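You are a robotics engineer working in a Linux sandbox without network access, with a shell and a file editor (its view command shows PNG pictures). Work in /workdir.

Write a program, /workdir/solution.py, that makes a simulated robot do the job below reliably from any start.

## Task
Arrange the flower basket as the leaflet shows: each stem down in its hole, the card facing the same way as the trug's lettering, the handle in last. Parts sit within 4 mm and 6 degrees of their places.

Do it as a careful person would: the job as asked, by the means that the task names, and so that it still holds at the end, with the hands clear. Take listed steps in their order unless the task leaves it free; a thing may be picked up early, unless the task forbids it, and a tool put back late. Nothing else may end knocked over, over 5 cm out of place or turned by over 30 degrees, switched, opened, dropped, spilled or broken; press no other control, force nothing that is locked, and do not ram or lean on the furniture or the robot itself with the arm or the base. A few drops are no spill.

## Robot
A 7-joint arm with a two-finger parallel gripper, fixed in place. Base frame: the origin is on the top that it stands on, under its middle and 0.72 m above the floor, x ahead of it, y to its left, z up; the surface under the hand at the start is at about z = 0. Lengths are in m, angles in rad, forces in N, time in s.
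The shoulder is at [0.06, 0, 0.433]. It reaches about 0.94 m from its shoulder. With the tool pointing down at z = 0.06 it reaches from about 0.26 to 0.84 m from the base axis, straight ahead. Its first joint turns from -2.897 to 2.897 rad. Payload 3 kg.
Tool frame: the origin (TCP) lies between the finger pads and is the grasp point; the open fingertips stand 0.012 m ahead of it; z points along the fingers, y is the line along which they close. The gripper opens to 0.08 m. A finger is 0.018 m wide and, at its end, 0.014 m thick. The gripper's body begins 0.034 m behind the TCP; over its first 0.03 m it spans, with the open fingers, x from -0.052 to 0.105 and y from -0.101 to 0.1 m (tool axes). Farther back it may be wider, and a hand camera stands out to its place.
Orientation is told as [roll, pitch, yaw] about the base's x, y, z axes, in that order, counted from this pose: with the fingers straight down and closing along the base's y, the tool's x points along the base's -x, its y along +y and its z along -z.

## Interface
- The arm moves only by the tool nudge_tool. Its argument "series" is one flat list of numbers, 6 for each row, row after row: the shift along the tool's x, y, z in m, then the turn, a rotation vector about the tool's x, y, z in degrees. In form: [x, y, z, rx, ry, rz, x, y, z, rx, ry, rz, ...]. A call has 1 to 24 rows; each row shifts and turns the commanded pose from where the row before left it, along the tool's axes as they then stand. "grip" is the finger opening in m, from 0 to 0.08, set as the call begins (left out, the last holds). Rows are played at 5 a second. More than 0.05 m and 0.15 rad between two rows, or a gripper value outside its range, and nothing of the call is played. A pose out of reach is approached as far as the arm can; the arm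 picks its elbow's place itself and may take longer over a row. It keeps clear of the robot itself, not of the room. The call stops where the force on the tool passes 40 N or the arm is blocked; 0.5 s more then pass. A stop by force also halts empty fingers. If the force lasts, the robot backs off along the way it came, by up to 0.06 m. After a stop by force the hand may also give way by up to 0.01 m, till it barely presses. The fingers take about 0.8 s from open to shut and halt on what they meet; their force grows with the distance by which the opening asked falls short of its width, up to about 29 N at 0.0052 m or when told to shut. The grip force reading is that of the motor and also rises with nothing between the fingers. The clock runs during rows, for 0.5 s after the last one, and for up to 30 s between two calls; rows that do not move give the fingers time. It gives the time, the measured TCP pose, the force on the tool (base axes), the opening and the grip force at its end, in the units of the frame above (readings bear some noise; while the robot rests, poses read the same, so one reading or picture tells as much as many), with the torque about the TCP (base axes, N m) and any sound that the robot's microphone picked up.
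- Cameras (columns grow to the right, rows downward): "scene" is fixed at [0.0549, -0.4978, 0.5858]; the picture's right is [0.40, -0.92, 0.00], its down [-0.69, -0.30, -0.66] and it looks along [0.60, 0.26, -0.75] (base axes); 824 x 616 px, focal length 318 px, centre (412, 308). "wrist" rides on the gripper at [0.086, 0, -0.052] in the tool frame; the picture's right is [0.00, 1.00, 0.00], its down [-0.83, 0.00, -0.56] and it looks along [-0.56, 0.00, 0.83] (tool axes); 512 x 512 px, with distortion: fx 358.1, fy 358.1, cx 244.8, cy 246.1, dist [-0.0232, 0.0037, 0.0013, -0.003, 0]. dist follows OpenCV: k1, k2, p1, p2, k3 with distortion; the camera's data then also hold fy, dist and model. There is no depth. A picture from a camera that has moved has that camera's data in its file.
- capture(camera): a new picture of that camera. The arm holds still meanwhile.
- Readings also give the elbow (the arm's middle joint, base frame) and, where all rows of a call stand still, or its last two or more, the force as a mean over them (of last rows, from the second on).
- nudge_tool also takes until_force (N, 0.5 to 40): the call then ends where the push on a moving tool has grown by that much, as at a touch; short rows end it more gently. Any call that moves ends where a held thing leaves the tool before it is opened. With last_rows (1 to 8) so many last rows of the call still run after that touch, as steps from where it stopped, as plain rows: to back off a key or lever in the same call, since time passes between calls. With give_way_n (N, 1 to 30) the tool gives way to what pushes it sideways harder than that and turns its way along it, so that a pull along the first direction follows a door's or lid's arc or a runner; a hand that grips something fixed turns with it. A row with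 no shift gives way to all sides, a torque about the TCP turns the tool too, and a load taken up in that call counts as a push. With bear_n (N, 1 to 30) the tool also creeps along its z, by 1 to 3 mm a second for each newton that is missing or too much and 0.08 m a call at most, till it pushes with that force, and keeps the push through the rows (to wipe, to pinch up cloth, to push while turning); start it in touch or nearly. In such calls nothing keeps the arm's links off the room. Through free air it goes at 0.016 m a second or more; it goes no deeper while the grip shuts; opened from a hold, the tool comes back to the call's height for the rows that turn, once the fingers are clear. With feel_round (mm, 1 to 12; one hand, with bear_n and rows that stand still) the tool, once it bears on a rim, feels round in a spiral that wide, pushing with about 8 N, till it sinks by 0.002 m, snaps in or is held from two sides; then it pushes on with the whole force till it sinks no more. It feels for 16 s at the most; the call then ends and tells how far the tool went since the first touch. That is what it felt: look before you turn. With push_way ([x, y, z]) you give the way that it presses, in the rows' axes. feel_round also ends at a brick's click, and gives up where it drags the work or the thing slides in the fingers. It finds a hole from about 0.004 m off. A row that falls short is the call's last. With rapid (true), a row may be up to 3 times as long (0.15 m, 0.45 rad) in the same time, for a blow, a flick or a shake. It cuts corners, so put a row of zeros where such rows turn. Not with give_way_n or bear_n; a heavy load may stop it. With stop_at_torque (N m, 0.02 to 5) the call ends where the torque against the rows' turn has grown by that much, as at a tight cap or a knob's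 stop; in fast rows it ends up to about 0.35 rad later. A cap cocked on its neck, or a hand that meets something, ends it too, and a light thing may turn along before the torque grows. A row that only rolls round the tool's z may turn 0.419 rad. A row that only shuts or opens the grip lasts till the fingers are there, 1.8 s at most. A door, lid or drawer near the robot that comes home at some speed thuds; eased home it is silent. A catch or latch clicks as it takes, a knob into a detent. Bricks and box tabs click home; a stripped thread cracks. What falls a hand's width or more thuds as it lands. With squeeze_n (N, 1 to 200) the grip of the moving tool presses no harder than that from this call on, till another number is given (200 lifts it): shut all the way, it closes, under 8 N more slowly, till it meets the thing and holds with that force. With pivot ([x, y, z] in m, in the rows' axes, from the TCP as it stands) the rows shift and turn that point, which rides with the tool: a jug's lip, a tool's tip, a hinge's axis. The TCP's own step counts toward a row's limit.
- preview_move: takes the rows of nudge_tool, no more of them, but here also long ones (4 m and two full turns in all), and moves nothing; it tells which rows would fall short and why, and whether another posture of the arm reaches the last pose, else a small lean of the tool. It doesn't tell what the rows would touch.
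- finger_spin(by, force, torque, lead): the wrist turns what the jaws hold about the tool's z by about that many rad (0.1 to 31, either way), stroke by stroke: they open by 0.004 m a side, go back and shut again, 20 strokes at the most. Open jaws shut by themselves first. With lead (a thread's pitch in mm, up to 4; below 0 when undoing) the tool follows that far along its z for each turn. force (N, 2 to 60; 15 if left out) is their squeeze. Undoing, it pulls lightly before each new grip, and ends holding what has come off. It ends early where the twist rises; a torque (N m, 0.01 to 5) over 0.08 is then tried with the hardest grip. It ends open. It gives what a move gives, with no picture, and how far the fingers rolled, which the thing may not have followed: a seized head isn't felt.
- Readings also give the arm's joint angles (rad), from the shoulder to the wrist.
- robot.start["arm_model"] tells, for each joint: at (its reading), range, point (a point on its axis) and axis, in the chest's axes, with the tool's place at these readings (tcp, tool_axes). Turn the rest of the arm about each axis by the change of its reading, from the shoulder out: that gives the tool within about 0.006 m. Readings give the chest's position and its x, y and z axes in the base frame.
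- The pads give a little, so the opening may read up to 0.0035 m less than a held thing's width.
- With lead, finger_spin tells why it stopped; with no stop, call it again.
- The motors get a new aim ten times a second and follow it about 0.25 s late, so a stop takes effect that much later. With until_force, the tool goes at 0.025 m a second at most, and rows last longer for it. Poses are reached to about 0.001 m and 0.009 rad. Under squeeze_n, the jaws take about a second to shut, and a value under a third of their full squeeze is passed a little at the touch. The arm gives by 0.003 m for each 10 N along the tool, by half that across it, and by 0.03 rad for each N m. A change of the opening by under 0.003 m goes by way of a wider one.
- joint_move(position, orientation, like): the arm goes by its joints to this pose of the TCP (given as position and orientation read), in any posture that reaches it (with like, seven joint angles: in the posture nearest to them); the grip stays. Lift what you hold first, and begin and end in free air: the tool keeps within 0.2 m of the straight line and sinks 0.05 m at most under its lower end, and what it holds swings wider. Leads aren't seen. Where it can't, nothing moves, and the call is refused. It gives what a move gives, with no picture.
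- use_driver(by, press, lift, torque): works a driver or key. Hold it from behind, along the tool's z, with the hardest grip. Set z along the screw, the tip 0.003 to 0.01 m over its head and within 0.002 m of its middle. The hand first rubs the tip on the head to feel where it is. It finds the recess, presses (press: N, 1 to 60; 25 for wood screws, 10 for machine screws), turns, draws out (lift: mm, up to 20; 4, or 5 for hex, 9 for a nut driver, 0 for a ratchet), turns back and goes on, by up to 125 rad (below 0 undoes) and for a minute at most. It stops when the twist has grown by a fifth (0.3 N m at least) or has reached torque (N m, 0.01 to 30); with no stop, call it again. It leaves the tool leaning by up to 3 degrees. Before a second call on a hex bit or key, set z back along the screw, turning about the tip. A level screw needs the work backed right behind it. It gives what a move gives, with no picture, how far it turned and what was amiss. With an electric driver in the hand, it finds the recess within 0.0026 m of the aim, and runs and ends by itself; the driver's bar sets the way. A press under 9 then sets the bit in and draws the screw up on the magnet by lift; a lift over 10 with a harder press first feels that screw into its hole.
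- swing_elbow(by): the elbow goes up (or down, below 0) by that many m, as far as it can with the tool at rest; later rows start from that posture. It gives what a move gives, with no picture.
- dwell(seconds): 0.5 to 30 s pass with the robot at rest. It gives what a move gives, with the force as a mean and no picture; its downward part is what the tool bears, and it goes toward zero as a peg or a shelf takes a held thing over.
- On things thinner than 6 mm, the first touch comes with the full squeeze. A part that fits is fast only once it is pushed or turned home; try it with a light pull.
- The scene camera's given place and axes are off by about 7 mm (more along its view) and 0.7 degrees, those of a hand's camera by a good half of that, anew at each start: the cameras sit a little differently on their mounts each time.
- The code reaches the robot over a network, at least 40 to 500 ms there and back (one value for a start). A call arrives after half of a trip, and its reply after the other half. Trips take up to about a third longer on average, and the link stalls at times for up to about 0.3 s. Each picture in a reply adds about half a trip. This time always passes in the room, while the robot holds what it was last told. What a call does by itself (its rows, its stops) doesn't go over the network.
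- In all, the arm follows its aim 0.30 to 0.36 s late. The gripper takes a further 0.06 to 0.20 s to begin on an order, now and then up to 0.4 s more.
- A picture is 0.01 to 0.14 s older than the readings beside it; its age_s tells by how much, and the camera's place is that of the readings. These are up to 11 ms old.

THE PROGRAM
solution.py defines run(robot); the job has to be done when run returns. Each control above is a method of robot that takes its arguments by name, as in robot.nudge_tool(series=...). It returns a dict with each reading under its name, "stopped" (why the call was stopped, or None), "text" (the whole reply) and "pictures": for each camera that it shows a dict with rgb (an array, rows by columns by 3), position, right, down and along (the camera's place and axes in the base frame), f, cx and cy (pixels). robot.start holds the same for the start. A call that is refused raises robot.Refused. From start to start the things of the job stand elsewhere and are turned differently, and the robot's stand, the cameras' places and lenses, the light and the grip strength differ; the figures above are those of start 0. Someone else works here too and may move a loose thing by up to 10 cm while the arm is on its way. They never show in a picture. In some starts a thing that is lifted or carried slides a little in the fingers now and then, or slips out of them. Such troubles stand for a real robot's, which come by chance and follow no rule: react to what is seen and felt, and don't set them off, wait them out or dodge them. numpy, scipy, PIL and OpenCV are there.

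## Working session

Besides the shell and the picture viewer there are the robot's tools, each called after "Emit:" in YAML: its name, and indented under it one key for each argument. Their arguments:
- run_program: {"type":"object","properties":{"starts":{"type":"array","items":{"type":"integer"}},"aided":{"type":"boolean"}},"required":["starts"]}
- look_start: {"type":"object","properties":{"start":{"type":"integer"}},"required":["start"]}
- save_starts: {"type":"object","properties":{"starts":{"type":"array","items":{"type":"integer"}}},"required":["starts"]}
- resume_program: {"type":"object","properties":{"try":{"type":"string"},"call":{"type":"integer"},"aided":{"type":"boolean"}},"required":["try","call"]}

Start 0 reads:
time: 0.0
position: [0.3864, -0.4014, 0.3907]
orientation: [0.0, 0.0, 0.0]
wrist_force: [-0.6, -0.8, 0.8]
torque: [0.04, -0.01, 0.01]
grip_width: 0.0801
finger_force: 0.1
joint angles: [-0.885, -0.045, -0.003, 2.231, 0.0, 0.955, -0.888]
elbow: [0.102, -0.0503, 0.75]
chest position: [0.0, -0.0002, 0.4329]
chest axes: [[1.0, 0.0004, 0.0], [-0.0004, 1.0, 0.0], [0.0, 0.0, 1.0]]
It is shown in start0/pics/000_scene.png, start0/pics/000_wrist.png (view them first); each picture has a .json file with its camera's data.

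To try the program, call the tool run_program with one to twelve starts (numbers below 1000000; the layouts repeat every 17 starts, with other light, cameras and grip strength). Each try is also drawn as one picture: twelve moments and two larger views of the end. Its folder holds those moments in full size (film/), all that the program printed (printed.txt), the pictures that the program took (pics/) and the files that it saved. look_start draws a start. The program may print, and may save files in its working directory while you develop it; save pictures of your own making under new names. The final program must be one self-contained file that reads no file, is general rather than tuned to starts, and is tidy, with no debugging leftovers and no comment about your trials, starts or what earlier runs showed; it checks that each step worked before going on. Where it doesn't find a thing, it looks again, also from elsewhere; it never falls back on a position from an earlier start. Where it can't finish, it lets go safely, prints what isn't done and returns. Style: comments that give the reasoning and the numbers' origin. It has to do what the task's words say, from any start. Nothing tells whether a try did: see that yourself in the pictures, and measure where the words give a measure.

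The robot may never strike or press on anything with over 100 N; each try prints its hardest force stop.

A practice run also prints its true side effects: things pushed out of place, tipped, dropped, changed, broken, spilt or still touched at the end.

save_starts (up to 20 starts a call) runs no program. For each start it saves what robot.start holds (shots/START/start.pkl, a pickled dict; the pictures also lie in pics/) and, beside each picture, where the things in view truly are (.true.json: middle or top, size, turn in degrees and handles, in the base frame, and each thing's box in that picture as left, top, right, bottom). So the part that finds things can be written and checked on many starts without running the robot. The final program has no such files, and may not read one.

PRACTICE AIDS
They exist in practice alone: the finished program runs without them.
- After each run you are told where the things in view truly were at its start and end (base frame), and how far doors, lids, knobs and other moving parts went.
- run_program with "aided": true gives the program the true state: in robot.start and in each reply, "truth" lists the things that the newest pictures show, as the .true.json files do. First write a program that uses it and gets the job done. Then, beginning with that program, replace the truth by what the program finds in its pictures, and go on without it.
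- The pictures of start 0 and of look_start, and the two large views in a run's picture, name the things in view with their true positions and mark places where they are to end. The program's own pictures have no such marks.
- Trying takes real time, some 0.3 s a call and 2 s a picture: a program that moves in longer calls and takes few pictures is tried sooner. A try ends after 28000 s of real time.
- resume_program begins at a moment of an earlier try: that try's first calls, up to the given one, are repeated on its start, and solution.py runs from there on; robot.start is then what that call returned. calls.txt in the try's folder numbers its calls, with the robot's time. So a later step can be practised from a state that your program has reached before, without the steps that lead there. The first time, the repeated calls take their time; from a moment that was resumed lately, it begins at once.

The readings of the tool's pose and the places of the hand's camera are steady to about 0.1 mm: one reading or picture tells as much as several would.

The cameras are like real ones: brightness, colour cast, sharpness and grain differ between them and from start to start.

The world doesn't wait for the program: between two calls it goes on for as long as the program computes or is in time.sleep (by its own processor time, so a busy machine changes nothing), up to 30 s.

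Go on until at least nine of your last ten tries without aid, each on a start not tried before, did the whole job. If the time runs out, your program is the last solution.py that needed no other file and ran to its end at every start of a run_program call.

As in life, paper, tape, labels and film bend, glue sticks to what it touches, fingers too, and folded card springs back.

```bash
cd /workdir; ls -laR . | head -50; cat start0/pics/*.json
```

```text
.:
total 16
drwxr-xr-x  4 agent agent 4096 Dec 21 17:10 .
drwxr-xr-x 22 root  root  4096 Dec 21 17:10 ..
drwxr-xr-x  2 agent agent 4096 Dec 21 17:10 pics
drwxr-xr-x  3 agent agent 4096 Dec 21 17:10 start0

./pics:
total 8
drwxr-xr-x 2 agent agent 4096 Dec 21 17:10 .
drwxr-xr-x 4 agent agent 4096 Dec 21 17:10 ..

./start0:
total 12
drwxr-xr-x 3 agent agent 4096 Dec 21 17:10 .
drwxr-xr-x 4 agent agent 4096 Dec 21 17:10 ..
drwxr-xr-x 2 agent agent 4096 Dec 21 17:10 pics

./start0/pics:
total 996
drwxr-xr-x 2 agent agent   4096 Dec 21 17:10 .
drwxr-xr-x 3 agent agent   4096 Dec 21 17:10 ..
-rw-r--r-- 1 agent agent    199 Jan  1  1970 000_scene.json
-rw-r--r-- 1 agent agent 685088 Jan  1  1970 000_scene.png
-rw-r--r-- 1 agent agent    273 Jan  1  1970 000_wrist.json
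-rw-r--r-- 1 agent agent 312807 Jan  1  1970 000_wrist.png
{"position": [0.0549, -0.4978, 0.5858], "right": [0.3987, -0.9171, 0.0], "down": [-0.6917, -0.3007, -0.6566], "along": [0.6022, 0.2618, -0.7542], "f": 318.2, "cx": 412.0, "cy": 308.0, "age_s": 0.127}{"position": [0.3003, -0.4017, 0.4428], "right": [-0.0037, 1.0, -0.0012], "down": [0.8274, 0.0037, 0.5615], "along": [0.5615, 0.001, -0.8274], "f": 358.1, "cx": 244.8, "cy": 246.1, "fy": 358.1, "dist": [-0.0232, 0.0037, 0.0013, -0.003, 0], "model": "radial", "age_s": 0.12}
```

View /workdir/start0/pics/000_scene.png

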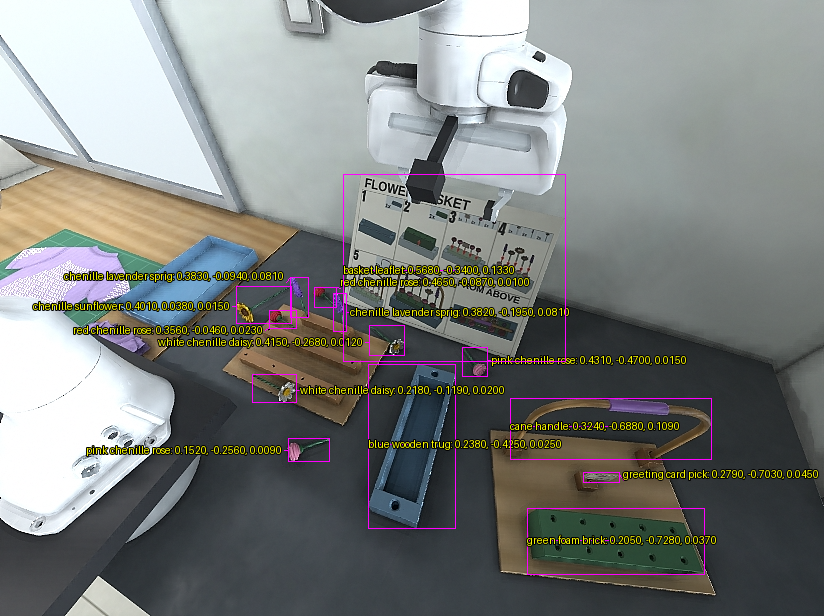

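View /workdir/start0/pics/000_wrist.png

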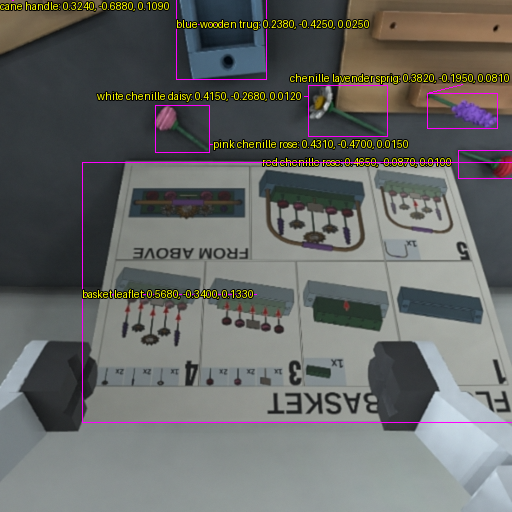

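Emit:
save_starts:
  starts: [0,1,2,3,4,5,6,7,8,9,10,11,12,13,14,15,16]

```text
shots/0: start.pkl, pics/000_scene.true.json, pics/000_wrist.true.json
shots/1: start.pkl, pics/000_scene.true.json, pics/000_wrist.true.json
shots/2: start.pkl, pics/000_scene.true.json, pics/000_wrist.true.json
shots/3: start.pkl, pics/000_scene.true.json, pics/000_wrist.true.json
shots/4: start.pkl, pics/000_scene.true.json, pics/000_wrist.true.json
shots/5: start.pkl, pics/000_scene.true.json, pics/000_wrist.true.json
shots/6: start.pkl, pics/000_scene.true.json, pics/000_wrist.true.json
shots/7: start.pkl, pics/000_scene.true.json, pics/000_wrist.true.json
shots/8: start.pkl, pics/000_scene.true.json, pics/000_wrist.true.json
shots/9: start.pkl, pics/000_scene.true.json, pics/000_wrist.true.json
shots/10: start.pkl, pics/000_scene.true.json, pics/000_wrist.true.json
shots/11: start.pkl, pics/000_scene.true.json, pics/000_wrist.true.json
shots/12: start.pkl, pics/000_scene.true.json, pics/000_wrist.true.json
shots/13: start.pkl, pics/000_scene.true.json, pics/000_wrist.true.json
shots/14: start.pkl, pics/000_scene.true.json, pics/000_wrist.true.json
shots/15: start.pkl, pics/000_scene.true.json, pics/000_wrist.true.json
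shots/16: start.pkl, pics/000_scene.true.json, pics/000_wrist.true.json
```

```bash
cd /workdir; ls -R shots | head -30; nproc; free -g; python3 -c "import cv2,scipy,numpy,sys;print(cv2.__version__,scipy.__version__,numpy.__version__,sys.version)"; pip list 2>/dev/null
```

```text
shots:
0
1
10
11
12
13
14
15
16
2
3
4
5
6
7
8
9

shots/0:
pics
start.pkl

shots/0/pics:
000_scene.json
000_scene.png
000_scene.true.json
000_wrist.json
000_wrist.png
000_wrist.true.json
2
               total        used        free      shared  buff/cache   available
Mem:               3           0           3           0           0           3
Swap:              0           0           0
4.12.0 1.16.1 2.3.5 3.13.15 (main, Aug  5 2026, 12:25:43) [GCC 15.3.0]
```

```bash
cd /workdir; cat shots/0/pics/000_scene.true.json; echo; python3 -c "
import pickle
s=pickle.load(open('shots/0/start.pkl','rb'))
for k,v in s.items():
    if k=='pictures':
        for c,p in v.items(): print(c,{a:(b if a!='rgb' else b.shape) for a,b in p.items()})
    else: print(k,v)
"; which gcc g++ cc; python3 -c "import matplotlib" ; python3 -c "import numba"
```

```text
{"time_s": 0.0, "things": [{"name": "blue wooden trug", "centre": [0.238, -0.425, 0.025], "size": [0.251, 0.075, 0.05], "yaw": 6.0, "tilt": 0, "foot_top_z": [0.0, 0.05], "box": [368, 364, 455, 528]}, {"name": "green foam brick", "centre": [0.205, -0.728, 0.037], "size": [0.2, 0.054, 0.058], "yaw": -72.0, "tilt": 0, "foot_top_z": [0.008, 0.066], "box": [527, 508, 704, 574]}, {"name": "red chenille rose", "centre": [0.465, -0.087, 0.01], "size": [0.03, 0.03, 0.072], "yaw": -11.0, "tilt": 77, "foot_top_z": [-0.016, 0.035], "box": [314, 287, 336, 307]}, {"name": "red chenille rose", "centre": [0.356, -0.046, 0.023], "size": [0.03, 0.03, 0.072], "yaw": 171.0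, "tilt": 90, "foot_top_z": [0.004, 0.041], "box": [269, 310, 296, 328]}, {"name": "pink chenille rose", "centre": [0.152, -0.256, 0.009], "size": [0.03, 0.03, 0.072], "yaw": -171.0, "tilt": 77, "foot_top_z": [-0.016, 0.035], "box": [288, 438, 329, 461]}, {"name": "pink chenille rose", "centre": [0.431, -0.47, 0.015], "size": [0.03, 0.03, 0.072], "yaw": -39.0, "tilt": 90, "foot_top_z": [0.0, 0.03], "box": [462, 347, 487, 376]}, {"name": "white chenille daisy", "centre": [0.218, -0.119, 0.02], "size": [0.041, 0.041, 0.108], "yaw": -5.0, "tilt": 79, "foot_top_z": [-0.011, 0.05], "box": [252, 374, 296, 402]}, {"name": "white chenille daisy", "centre": [0.415, -0.268, 0.012], "size": [0.041, 0.041, 0.108], "yaw": -25.0, "tilt": 79, "foot_top_z": [-0.019, 0.042], "box": [369, 325, 404, 355]}, {"name": "chenille lavender sprig", "centre": [0.383, -0.094, 0.081], "size": [0.018, 0.018, 0.145], "yaw": -90.0, "tilt": 1, "foot_top_z": [0.008, 0.153], "box": [290, 277, 308, 317]}, {"name": "chenille lavender sprig", "centre": [0.382, -0.195, 0.081], "size": [0.018, 0.018, 0.145], "yaw": -90.0, "tilt": 1, "foot_top_z": [0.008, 0.153], "box": [333, 293, 346, 331]}, {"name": "chenille sunflower", "centre": [0.401, 0.038, 0.015], "size": [0.055, 0.055, 0.142], "yaw": -99.0, "tilt": 79, "foot_top_z": [-0.025, 0.056], "box": [236, 286, 291, 323]}, {"name": "greeting card pick", "centre": [0.279, -0.703, 0.045], "size": [0.04, 0.005, 0.074], "yaw": -72.0, "tilt": 2, "foot_top_z": [0.008, 0.082], "box": [583, 472, 619, 482]}, {"name": "cane handle", "centre": [0.324, -0.688, 0.109], "size": [0.239, 0.014, 0.202], "yaw": -72.0, "tilt": 0, "foot_top_z": [0.008, 0.21], "box": [510, 398, 711, 459]}, {"name": "basket leaflet", "centre": [0.568, -0.34, 0.133], "size": [0.42, 0.193, 0.265], "yaw":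 -90.0, "tilt": 0, "foot_top_z": [0.0, 0.265], "box": [343, 174, 565, 361]}]}
stopped None
text time: 0.0
position: [0.3864, -0.4014, 0.3907]
orientation: [0.0, 0.0, 0.0]
wrist_force: [-0.6, -0.8, 0.8]
torque: [0.04, -0.01, 0.01]
grip_width: 0.0801
finger_force: 0.1
joint angles: [-0.885, -0.045, -0.003, 2.231, 0.0, 0.955, -0.888]
elbow: [0.102, -0.0503, 0.75]
chest position: [0.0, -0.0002, 0.4329]
chest axes: [[1.0, 0.0004, 0.0], [-0.0004, 1.0, 0.0], [0.0, 0.0, 1.0]]
time 0.0
position [0.3864, -0.4014, 0.3907]
orientation [0.0, 0.0, 0.0]
wrist_force [-0.6, -0.8, 0.8]
torque [0.04, -0.01, 0.01]
grip_width 0.0801
finger_force 0.1
joint angles [-0.885, -0.045, -0.003, 2.231, 0.0, 0.955, -0.888]
elbow [0.102, -0.0503, 0.75]
chest position [0.0, -0.0002, 0.4329]
chest axes [[1.0, 0.0004, 0.0], [-0.0004, 1.0, 0.0], [0.0, 0.0, 1.0]]
scene {'position': array([ 0.0549, -0.4978,  0.5858]), 'right': array([ 0.3987, -0.9171,  0.    ]), 'down': array([-0.6917, -0.3007, -0.6566]), 'along': array([ 0.6022,  0.2618, -0.7542]), 'f': 318.2, 'cx': 412.0, 'cy': 308.0, 'age_s': 0.127, 'rgb': (616, 824, 3)}
wrist {'position': array([ 0.3003, -0.4017,  0.4428]), 'right': array([-0.0037,  1.    , -0.0012]), 'down': array([0.8274, 0.0037, 0.5615]), 'along': array([ 0.5615,  0.001 , -0.8274]), 'f': 358.1, 'cx': 244.8, 'cy': 246.1, 'fy': 358.1, 'dist': array([-0.0232,  0.0037,  0.0013, -0.003 ,  0.    ]), 'model': 'radial', 'age_s': 0.12, 'rgb': (512, 512, 3)}
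arm_model {'at': [-0.88541, -0.04468, -0.00297, 2.2314, -0.00017, 0.95487, -0.88872], 'range': [[-2.86234, 2.86234], [-1.72788, 1.72788], [-2.86234, 2.86234], [0.10472, 3.03687], [-2.86234, 2.86234], [-0.57596, 3.12414], [-3.64774, 2.07694]], 'point': [[0.06, 0.0, 0.0], [0.06, 0.0, 0.0], [0.0511, 0.0109, 0.3157], [0.1031, -0.053, 0.3194], [0.3308, -0.3333, 0.1649], [0.3308, -0.3333, 0.1649], [0.3863, -0.4015, 0.0579]], 'axis': [[0.0, 0.0, 1.0], [0.7742, 0.6329, 0.0], [-0.0282, 0.0346, 0.999], [0.776, 0.6307, 0.0001], [0.5149, -0.6334, -0.5777], [0.776, 0.6308, 0.0], [0.0, 0.0, -1.0]], 'slides': [False, False, False, False, False, False, False], 'tcp': [0.3863, -0.4015, -0.0421], 'tool_axes': [[-1.0, -0.0005, 0.0], [-0.0005, 1.0, 0.0], [0.0, 0.0, -1.0]]}which: no gcc in (/usr/local/sbin:/usr/local/bin:/usr/sbin:/usr/bin:/sbin:/bin)
which: no g++ in (/usr/local/sbin:/usr/local/bin:/usr/sbin:/usr/bin:/sbin:/bin)
which: no cc in (/usr/local/sbin:/usr/local/bin:/usr/sbin:/usr/bin:/sbin:/bin)
Traceback (most recent call last):
  File "<string>", line 1, in <module>
    import matplotlib
ModuleNotFoundError: No module named 'matplotlib'
Traceback (most recent call last):
  File "<string>", line 1, in <module>
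    import numba
ModuleNotFoundError: No module named 'numba'
```

```bash
cd /workdir; mkdir -p tmp; python3 -c "
import cv2,numpy as np
ims=[cv2.imread(f'shots/{i}/pics/000_scene.png') for i in range(17)]
for k in range(0,16,4):
    cv2.imwrite(f'tmp/m{k}.png',np.vstack([np.hstack(ims[k+1:k+3]),np.hstack(ims[k+3:k+5])]))
"
```

```text
(no output)
```

View /workdir/tmp/m0.png

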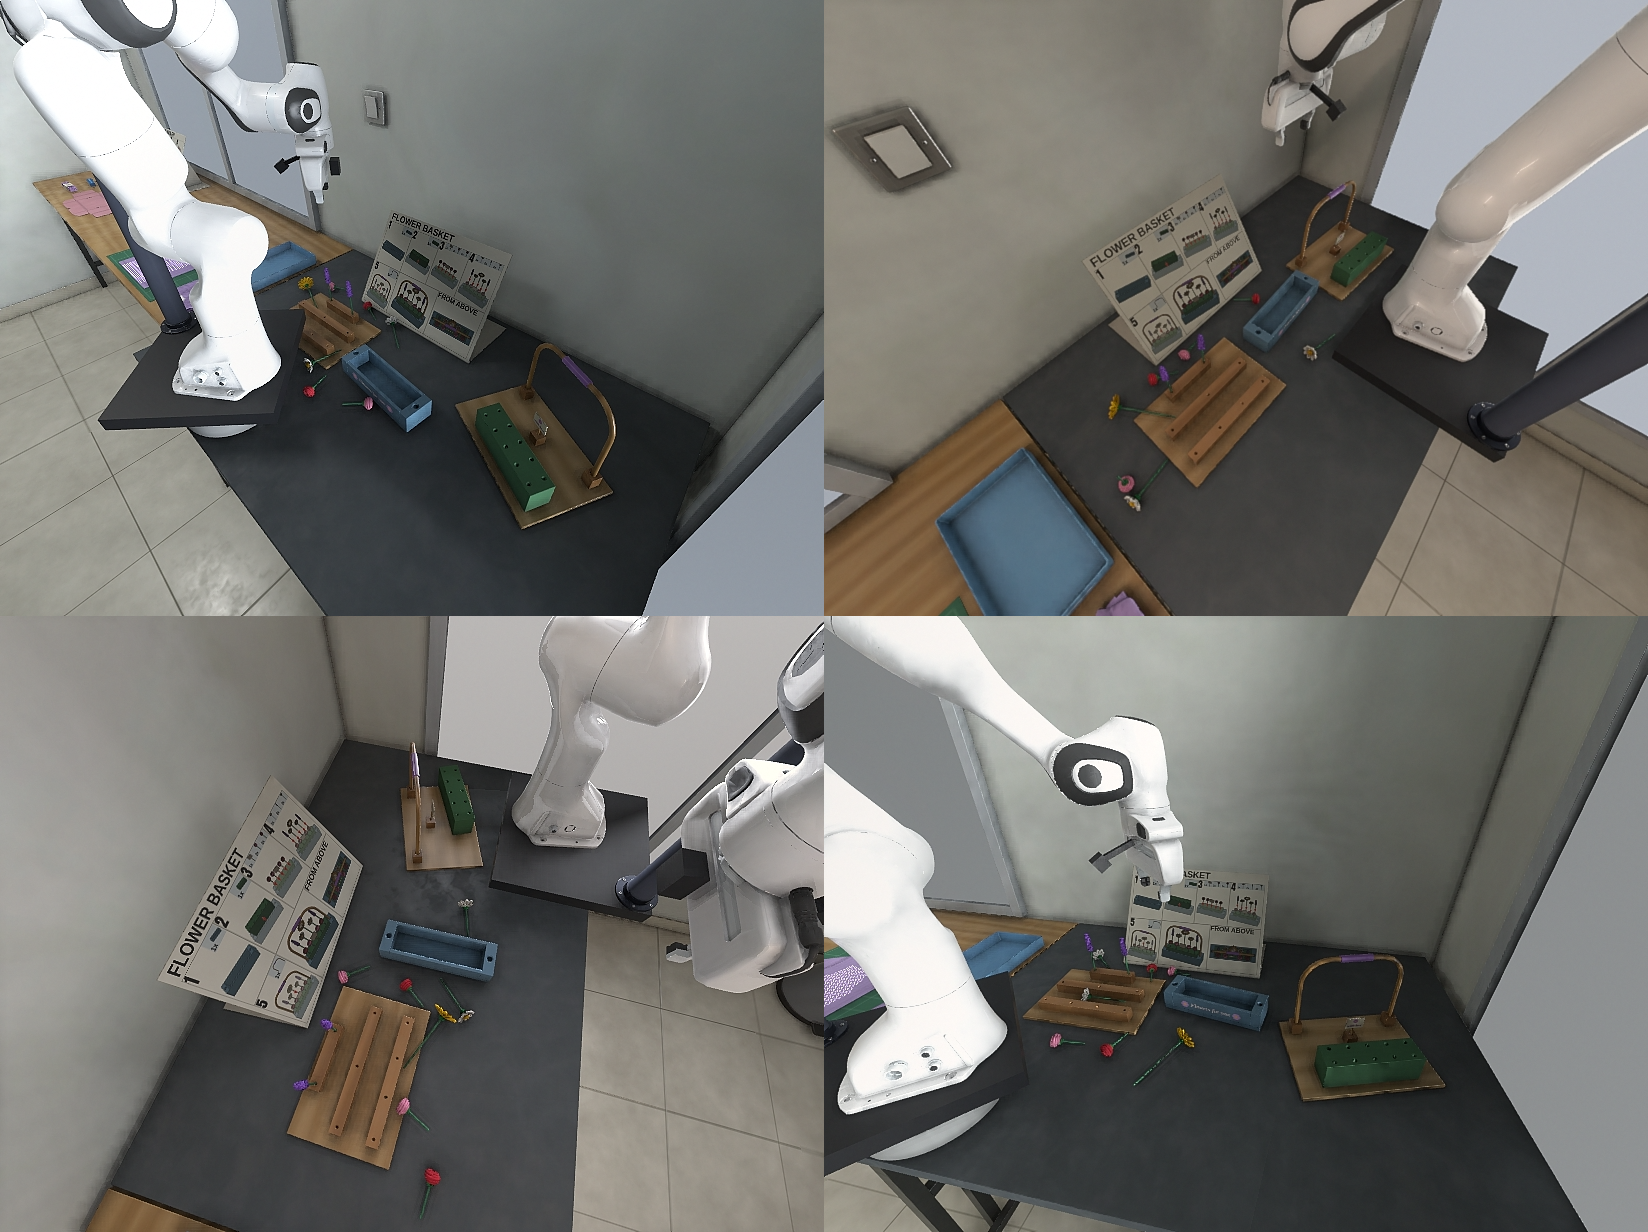

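View /workdir/tmp/m4.png

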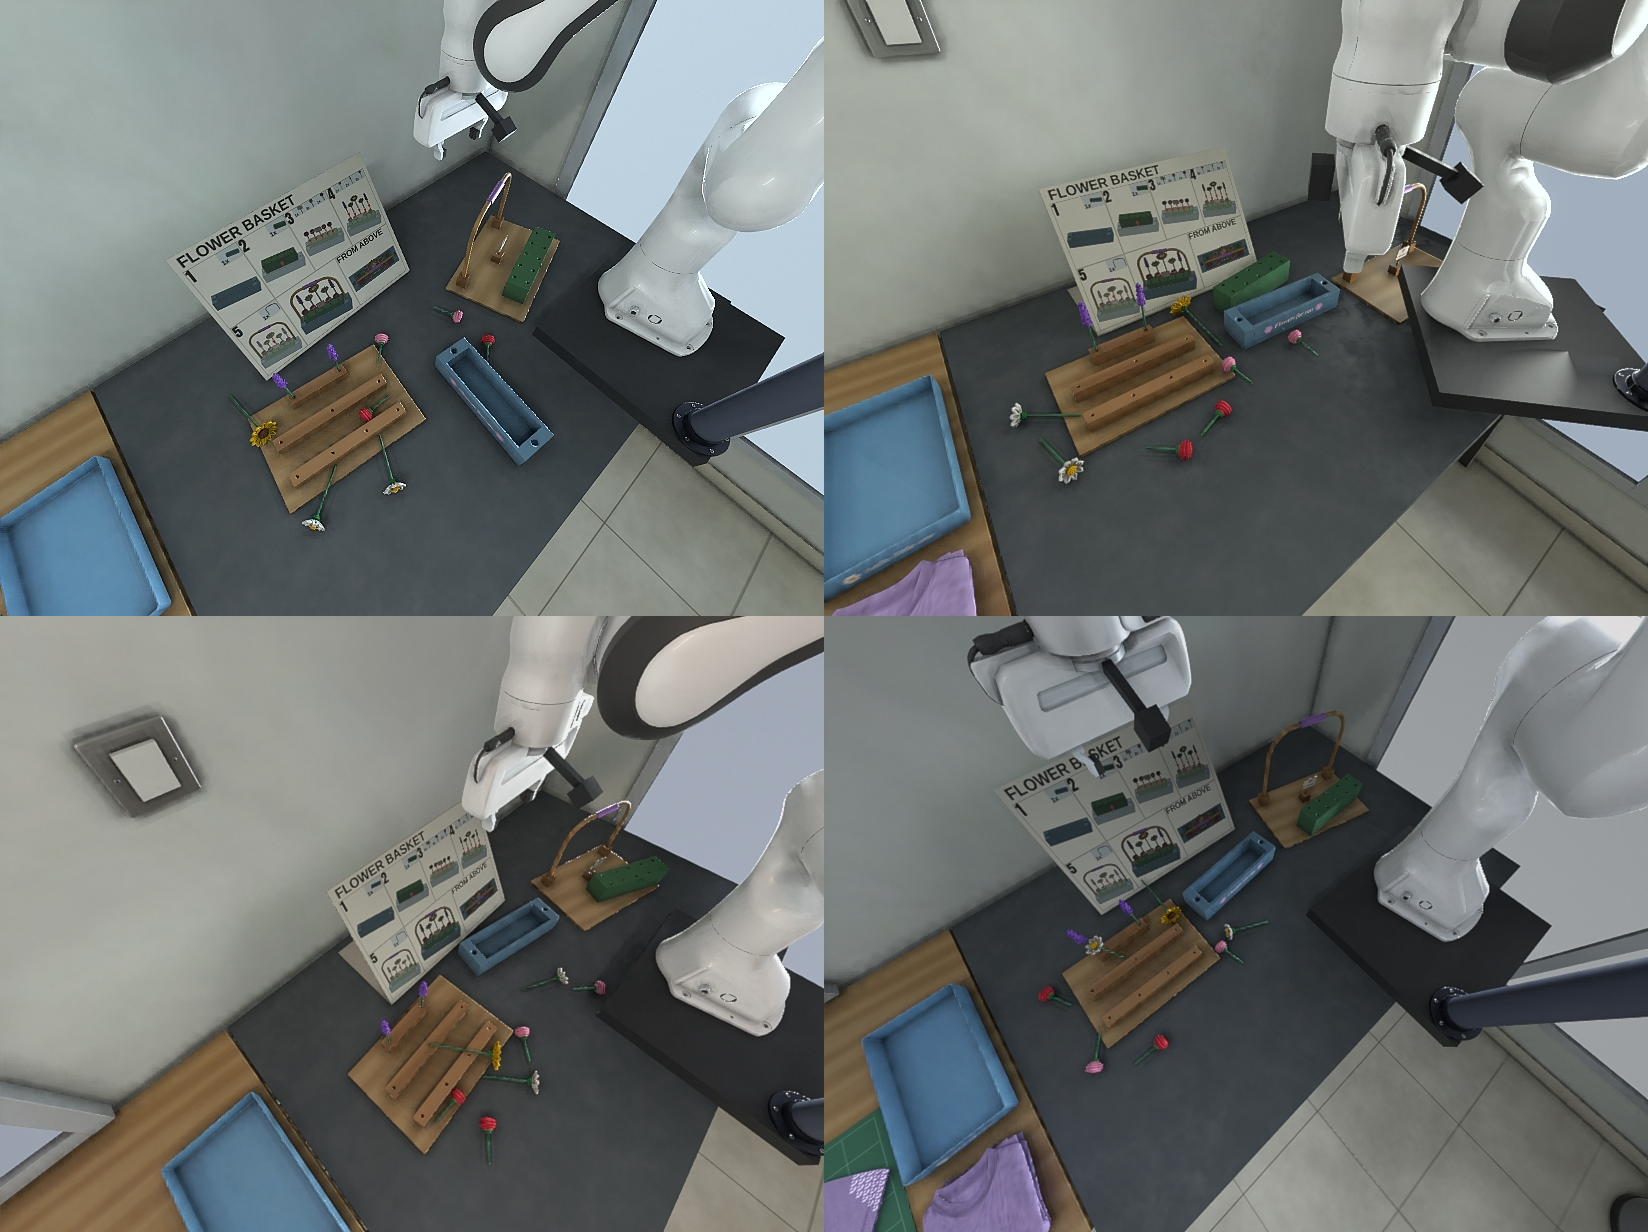

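```bash
cd /workdir; python3 -c "
import json,pickle
for i in range(17):
    t=json.load(open(f'shots/{i}/pics/000_scene.true.json'))
    s=pickle.load(open(f'shots/{i}/start.pkl','rb'))
    print('---',i,s['position'],s['orientation'],s['pictures']['scene']['position'])
    print('; '.join('%s %s y%d t%d'%(''.join(w[:3] for w in x['name'].split() if w!='chenille'),[int(1000*c) for c in x['centre']],x['yaw'],x['tilt']) for x in t['things']).replace(', ',','))
"
```

```text
--- 0 [0.3864, -0.4014, 0.3907] [0.0, 0.0, 0.0] [ 0.0549 -0.4978  0.5858]
bluwootru [238,-425,25] y6 t0; grefoabri [205,-728,37] y-72 t0; redros [465,-87,10] y-11 t77; redros [356,-46,23] y171 t90; pinros [152,-256,9] y-171 t77; pinros [431,-470,15] y-39 t90; whidai [218,-119,20] y-5 t79; whidai [415,-268,12] y-25 t79; lavspr [383,-94,81] y-90 t1; lavspr [382,-195,81] y-90 t1; sun [401,38,15] y-99 t79; grecarpic [279,-703,45] y-72 t2; canhan [324,-688,109] y-72 t0; baslea [568,-340,133] y-90 t0
--- 1 [0.213, 0.3714, 0.37] [0.0, 0.0, 0.0] [ 0.4003 -0.6435  0.7466]
bluwootru [363,3,25] y-51 t0; grefoabri [619,-200,37] y107 t0; redros [196,21,15] y-34 t90; redros [317,316,10] y13 t77; pinros [301,-43,15] y89 t90; pinros [206,442,15] y-111 t90; whidai [390,206,12] y-170 t79; whidai [203,114,16] y-50 t84; lavspr [196,346,81] y-45 t1; lavspr [266,273,81] y-45 t1; sun [124,398,19] y-156 t82; grecarpic [688,-155,45] y-74 t2; canhan [733,-142,109] y-74 t0; floboa [179,257,17] y-45 t0; baslea [500,302,133] y-45 t0
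--- 2 [0.467, -0.0307, 0.3892] [0.0, 0.0, 0.0] [0.0533 0.6461 0.7451]
bluwootru [330,143,25] y-87 t0; grefoabri [263,-148,37] y-94 t0; redros [431,480,15] y149 t90; redros [430,172,15] y-48 t90; pinros [315,683,36] y37 t180; pinros [437,382,15] y-174 t90; whidai [283,649,11] y178 t80; whidai [193,160,12] y171 t79; lavspr [378,499,81] y-92 t1; lavspr [374,398,81] y-92 t1; sun [398,567,19] y123 t82; grecarpic [341,-154,45] y-94 t2; canhan [388,-157,109] y-94 t0; hanboa [318,-152,18] y-94 t0; baslea [568,260,133] y-90 t0
--- 3 [-0.0307, 0.4096, 0.3973] [0.0, 0.0, 0.0] [0.2209 0.6468 0.7446]
bluwootru [225,383,25] y1 t0; grefoabri [281,-63,37] y115 t0; redros [254,490,15] y53 t90; redros [141,818,15] y175 t90; pinros [394,478,15] y128 t90; pinros [194,711,23] y66 t90; whidai [168,474,12] y-136 t79; whidai [175,292,17] y15 t86; lavspr [388,707,81] y-91 t1; lavspr [384,606,81] y-91 t1; sun [205,573,19] y-25 t82; grecarpic [329,19,45] y-71 t2; canhan [373,34,109] y-71 t0
--- 4 [0.4426, -0.0439, 0.3429] [0.0, 0.0, 0.0] [ 0.2241 -0.6441  0.5882]
bluwootru [554,-90,25] y-54 t0; grefoabri [703,-426,37] y-29 t0; redros [308,-69,15] y-68 t90; redros [470,124,15] y155 t90; pinros [222,-2,10] y55 t77; pinros [538,81,15] y-144 t90; whidai [327,86,20] y-125 t79; whidai [376,254,12] y-172 t79; lavspr [337,204,81] y-45 t1; lavspr [408,132,81] y-45 t1; sun [372,-167,15] y102 t79; grecarpic [740,-357,45] y-29 t2; canhan [763,-316,109] y-29 t0; baslea [642,161,133] y-45 t0; floboa [320,115,17] y-45 t0
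--- 5 [0.4558, 0.1587, 0.3281] [0.0, -0.001, 0.0] [0.0533 0.6471 0.7451]
bluwootru [120,366,25] y175 t0; grefoabri [279,43,37] y-71 t0; redros [259,546,23] y-180 t90; redros [195,286,15] y40 t90; pinros [352,458,15] y44 t90; pinros [322,282,15] y-68 t90; whidai [198,711,15] y-148 t84; whidai [167,594,16] y-113 t84; lavspr [377,657,81] y-98 t1; lavspr [362,557,81] y-98 t1; sun [416,743,19] y-82 t76; grecarpic [353,68,45] y-71 t2; canhan [397,84,109] y-71 t0; hanboa [331,61,18] y-71 t0; baslea [565,473,133] y-87 t0
--- 6 [0.3271, 0.2345, 0.3615] [0.0, 0.0, 0.0] [0.4008 0.6438 0.5863]
bluwootru [388,-34,25] y-139 t0; grefoabri [462,-111,29] y54 t0; redros [484,255,15] y-25 t90; redros [542,317,15] y-85 t90; pinros [458,155,23] y53 t90; pinros [341,57,15] y45 t90; whidai [713,350,12] y-122 t79; whidai [758,288,16] y103 t84; lavspr [727,152,81] y-137 t1; lavspr [651,85,81] y-137 t1; sun [556,29,15] y86 t79; grecarpic [121,-236,45] y-136 t2; canhan [154,-270,109] y-136 t0
--- 7 [0.4335, 0.2345, 0.4175] [0.0, 0.0, 0.0] [0.2233 0.6467 0.7453]
bluwootru [392,150,25] y78 t0; grefoabri [271,-216,37] y65 t0; redros [248,536,23] y-1 t90; redros [163,524,15] y40 t90; pinros [212,339,15] y49 t90; pinros [183,134,15] y-42 t90; whidai [195,414,11] y-51 t80; whidai [264,193,12] y-30 t79; lavspr [408,535,81] y-86 t1; lavspr [413,434,81] y-86 t1; sun [293,442,36] y-54 t91; grecarpic [352,-180,45] y-104 t2; canhan [398,-191,109] y-104 t0; baslea [568,260,133] y-90 t0
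--- 8 [0.4083, 0.3797, 0.3764] [0.0, 0.0, 0.0] [0.0526 0.4979 0.6209]
bluwootru [355,256,25] y-83 t0; grefoabri [349,-98,37] y92 t0; redros [148,636,15] y-1 t90; redros [360,730,15] y119 t90; pinros [214,717,15] y-129 t90; pinros [201,388,15] y102 t90; whidai [350,583,60] y6 t19; whidai [225,314,12] y160 t79; lavspr [385,607,80] y-90 t3; lavspr [382,505,81] y-90 t1; sun [417,436,30] y-90 t85; grecarpic [425,-85,45] y-102 t2; canhan [471,-95,109] y-102 t0; baslea [573,350,133] y-91 t0; floboa [308,555,17] y-90 t0
--- 9 [0.4573, -0.0549, 0.3126] [0.0, 0.0, 0.0] [0.3997 0.4955 0.7447]
bluwootru [373,46,25] y-132 t0; grefoabri [139,-245,37] y33 t0; redros [576,115,23] y-169 t90; redros [330,238,15] y178 t90; pinros [769,320,23] y-112 t90; pinros [508,268,44] y39 t4; whidai [781,179,12] y34 t79; whidai [523,389,16] y-135 t84; lavspr [699,252,81] y-134 t1; lavspr [628,181,81] y-134 t1; sun [345,309,15] y125 t79; grecarpic [214,-275,45] y-147 t2; canhan [239,-315,109] y-147 t0; baslea [612,-114,133] y-135 t0; hanboa [201,-256,18] y-147 t0
--- 10 [0.3317, 0.3539, 0.3574] [0.0, 0.0, 0.0] [0.0519 0.4966 0.5848]
bluwootru [502,269,25] y-103 t0; grefoabri [778,284,37] y-12 t0; redros [285,424,23] y-1 t90; redros [264,371,23] y27 t90; pinros [386,177,15] y99 t90; pinros [335,389,15] y-146 t90; whidai [267,183,12] y119 t79; whidai [25,270,16] y-86 t84; lavspr [94,383,81] y0 t1; lavspr [195,382,81] y0 t1; sun [-26,339,19] y-151 t82; grecarpic [777,376,45] y13 t2; canhan [766,422,109] y13 t0; baslea [340,568,133] y0 t0; floboa [145,308,17] y0 t0
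--- 11 [0.4576, 0.3223, 0.3266] [0.0, 0.0, 0.0] [ 0.219  -0.4949  0.7452]
bluwootru [433,-15,25] y-133 t0; grefoabri [211,-317,37] y-144 t0; redros [779,233,23] y-112 t90; redros [333,81,15] y-59 t90; pinros [783,361,15] y134 t90; pinros [403,103,15] y-121 t90; whidai [461,160,16] y75 t75; whidai [593,81,16] y144 t75; lavspr [736,199,81] y-134 t1; lavspr [665,127,81] y-134 t1; sun [531,-62,15] y145 t79; grecarpic [308,-322,45] y-117 t2; canhan [350,-344,109] y-117 t0; floboa [646,214,17] y-134 t0
--- 12 [0.2605, 0.2979, 0.3831] [0.0, 0.0, 0.0] [0.0549 0.6467 0.5859]
bluwootru [329,39,25] y-90 t0; grefoabri [439,-305,29] y82 t0; redros [367,524,23] y40 t90; redros [425,247,15] y36 t90; pinros [243,525,23] y-1 t90; pinros [212,29,15] y126 t90; whidai [142,481,12] y-63 t79; whidai [184,229,16] y-26 t84; lavspr [373,416,81] y-91 t1; lavspr [370,314,81] y-91 t1; sun [256,450,36] y-56 t91; grecarpic [254,-272,45] y-79 t2; canhan [300,-263,109] y-79 t0; floboa [297,365,17] y-91 t0; baslea [554,167,133] y-91 t0
--- 13 [0.5122, 0.2266, 0.327] [0.0, 0.0, 0.0] [0.0543 0.6479 0.7454]
bluwootru [321,183,25] y-25 t0; grefoabri [339,-156,37] y-115 t0; redros [440,458,15] y14 t90; redros [190,606,15] y118 t90; pinros [387,555,23] y-28 t90; pinros [438,352,15] y-154 t90; whidai [276,672,11] y106 t80; whidai [196,540,16] y-15 t84; lavspr [383,506,81] y-90 t1; lavspr [382,405,81] y-90 t1; sun [153,349,19] y-118 t82; grecarpic [410,-189,45] y-115 t2; canhan [452,-208,109] y-115 t0; baslea [569,271,133] y-90 t0; floboa [308,455,17] y-90 t0
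--- 14 [0.4831, 0.276, 0.403] [0.0, 0.0, 0.0] [0.2234 0.6465 0.7455]
bluwootru [362,-19,25] y138 t0; grefoabri [210,-259,37] y-139 t0; redros [592,44,23] y-107 t90; redros [691,358,15] y173 t90; pinros [764,268,10] y15 t77; pinros [537,-18,15] y-28 t90; whidai [432,98,12] y-148 t79; whidai [766,143,16] y-2 t84; lavspr [697,149,81] y-136 t1; lavspr [623,80,81] y-136 t1; sun [614,161,79] y-136 t1; grecarpic [261,-317,45] y-139 t2; canhan [292,-353,109] y-139 t0; floboa [608,167,17] y-136 t0
--- 15 [0.4425, 0.3206, 0.3383] [0.0, 0.0, 0.0] [0.0539 0.4983 0.6029]
bluwootru [308,360,25] y-90 t0; grefoabri [270,28,37] y105 t0; redros [171,515,15] y95 t90; redros [218,721,28] y9 t41; pinros [380,424,15] y-19 t90; pinros [470,703,10] y-11 t77; whidai [158,622,11] y29 t80; whidai [235,219,12] y179 t79; lavspr [383,706,81] y-90 t1; lavspr [381,605,81] y-90 t1; sun [268,750,19] y-172 t82; grecarpic [385,43,45] y-82 t2; canhan [432,49,109] y-82 t0; baslea [542,434,133] y-92 t0; hanboa [363,39,18] y-82 t0
--- 16 [0.3568, 0.2686, 0.4076] [0.0, 0.0, 0.0] [0.2225 0.4985 0.5839]
bluwootru [316,357,25] y-89 t0; grefoabri [307,49,37] y68 t0; redros [471,740,15] y-42 t90; redros [158,795,15] y42 t90; pinros [219,506,23] y177 t90; pinros [246,249,15] y131 t90; whidai [280,561,20] y-6 t79; whidai [418,454,12] y0 t79; lavspr [383,706,81] y-90 t1; lavspr [381,605,81] y-90 t1; sun [100,561,15] y168 t79; grecarpic [372,6,45] y-105 t2; canhan [417,-6,109] y-105 t0; baslea [559,474,133] y-90 t0
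```

View /workdir/tmp/m8.png

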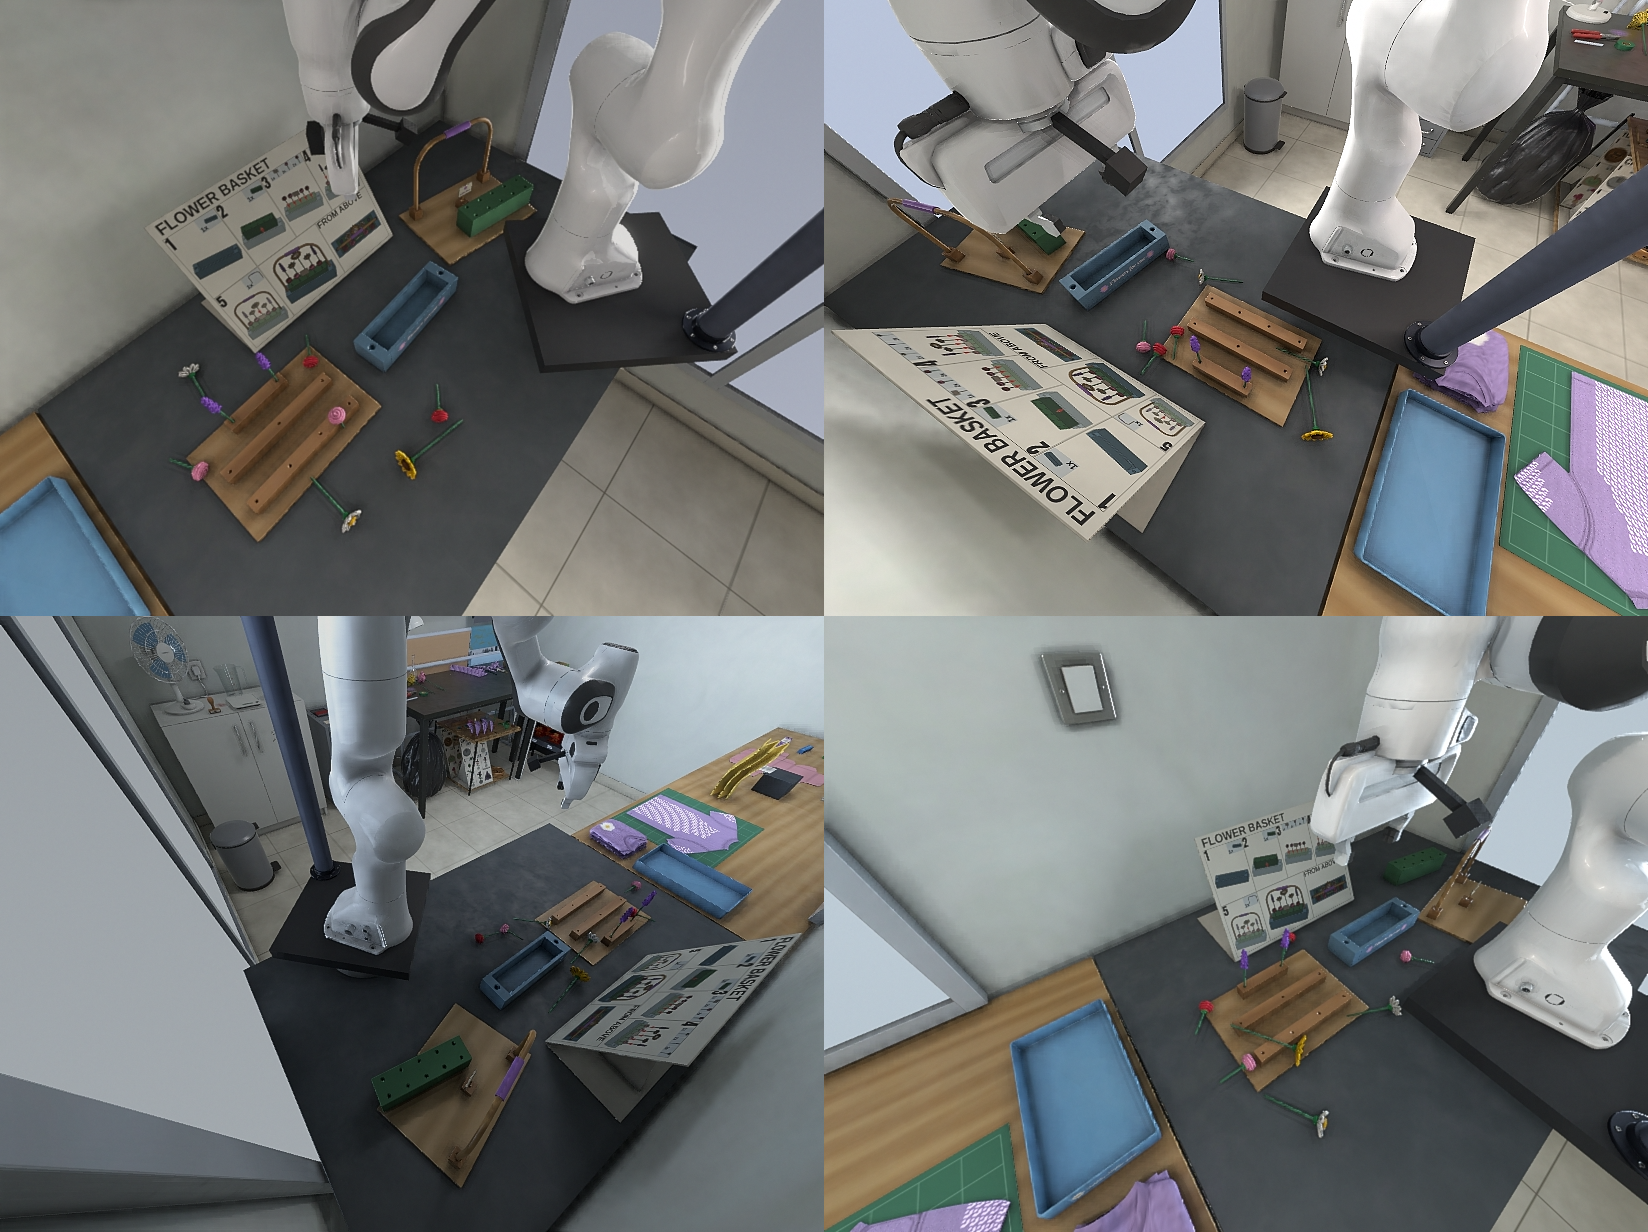

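View /workdir/tmp/m12.png

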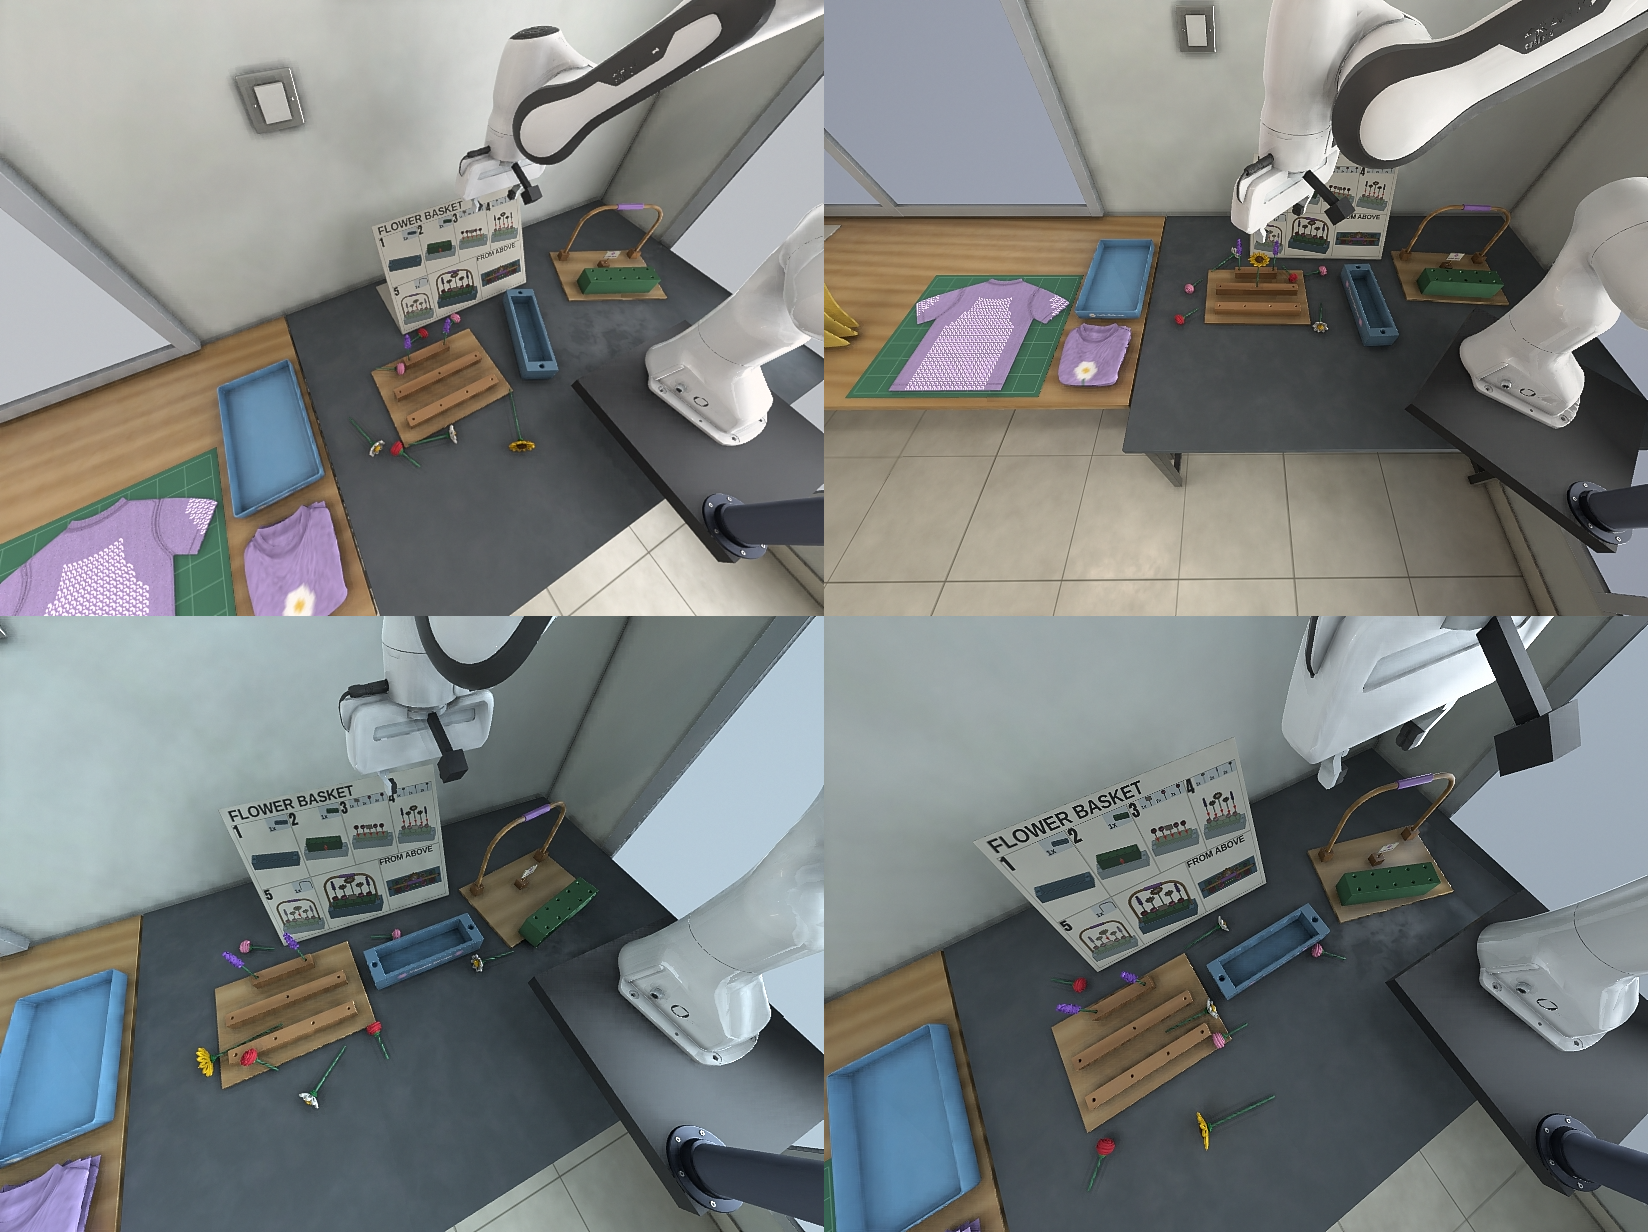

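Emit:
look_start:
  start: 4

```text
time: 0.0
position: [0.4426, -0.0439, 0.3429]
orientation: [0.0, 0.0, 0.0]
wrist_force: [0.3, 0.5, 0.1]
torque: [-0.01, -0.02, -0.01]
grip_width: 0.08
finger_force: 0.0
joint angles: [-0.117, -0.367, 0.002, 2.705, 0.002, 0.803, -0.115]
elbow: [0.0234, 0.0064, 0.7569]
chest position: [-0.0, 0.0001, 0.433]
chest axes: [[1.0, 0.0, 0.0], [0.0, 1.0, 0.0], [0.0, 0.0, 1.0]]
pictures: runs/002_start4/pics/000_scene.png, runs/002_start4/pics/000_wrist.png
```

View /workdir/runs/002_start4/pics/000_scene.png

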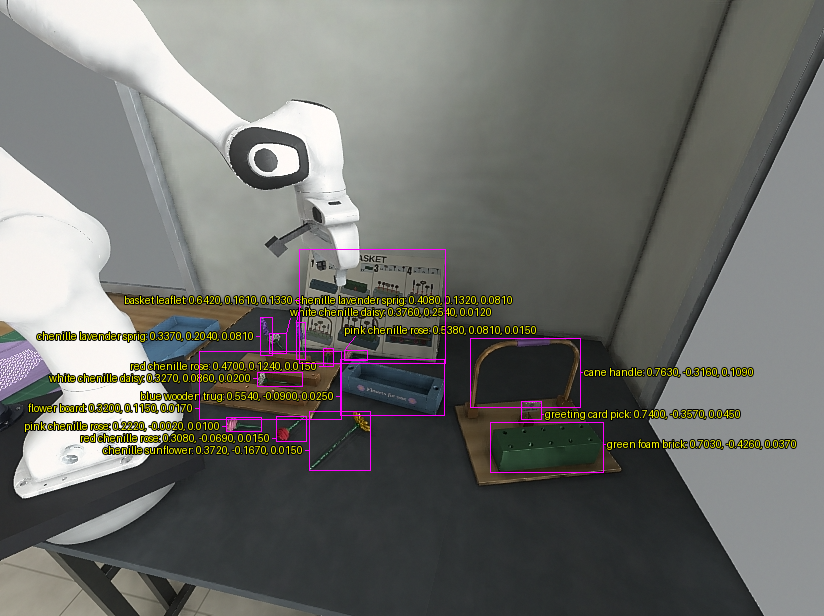

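```bash
cd /workdir; python3 -c "
import cv2,numpy as np
ims=[cv2.resize(cv2.imread(f'shots/{i}/pics/000_wrist.png'),(400,400),interpolation=cv2.INTER_AREA) for i in range(1,17)]
cv2.imwrite('tmp/w.png',np.vstack([np.hstack(ims[k:k+4]) for k in range(0,16,4)]))
"
```

```text
(no output)
```

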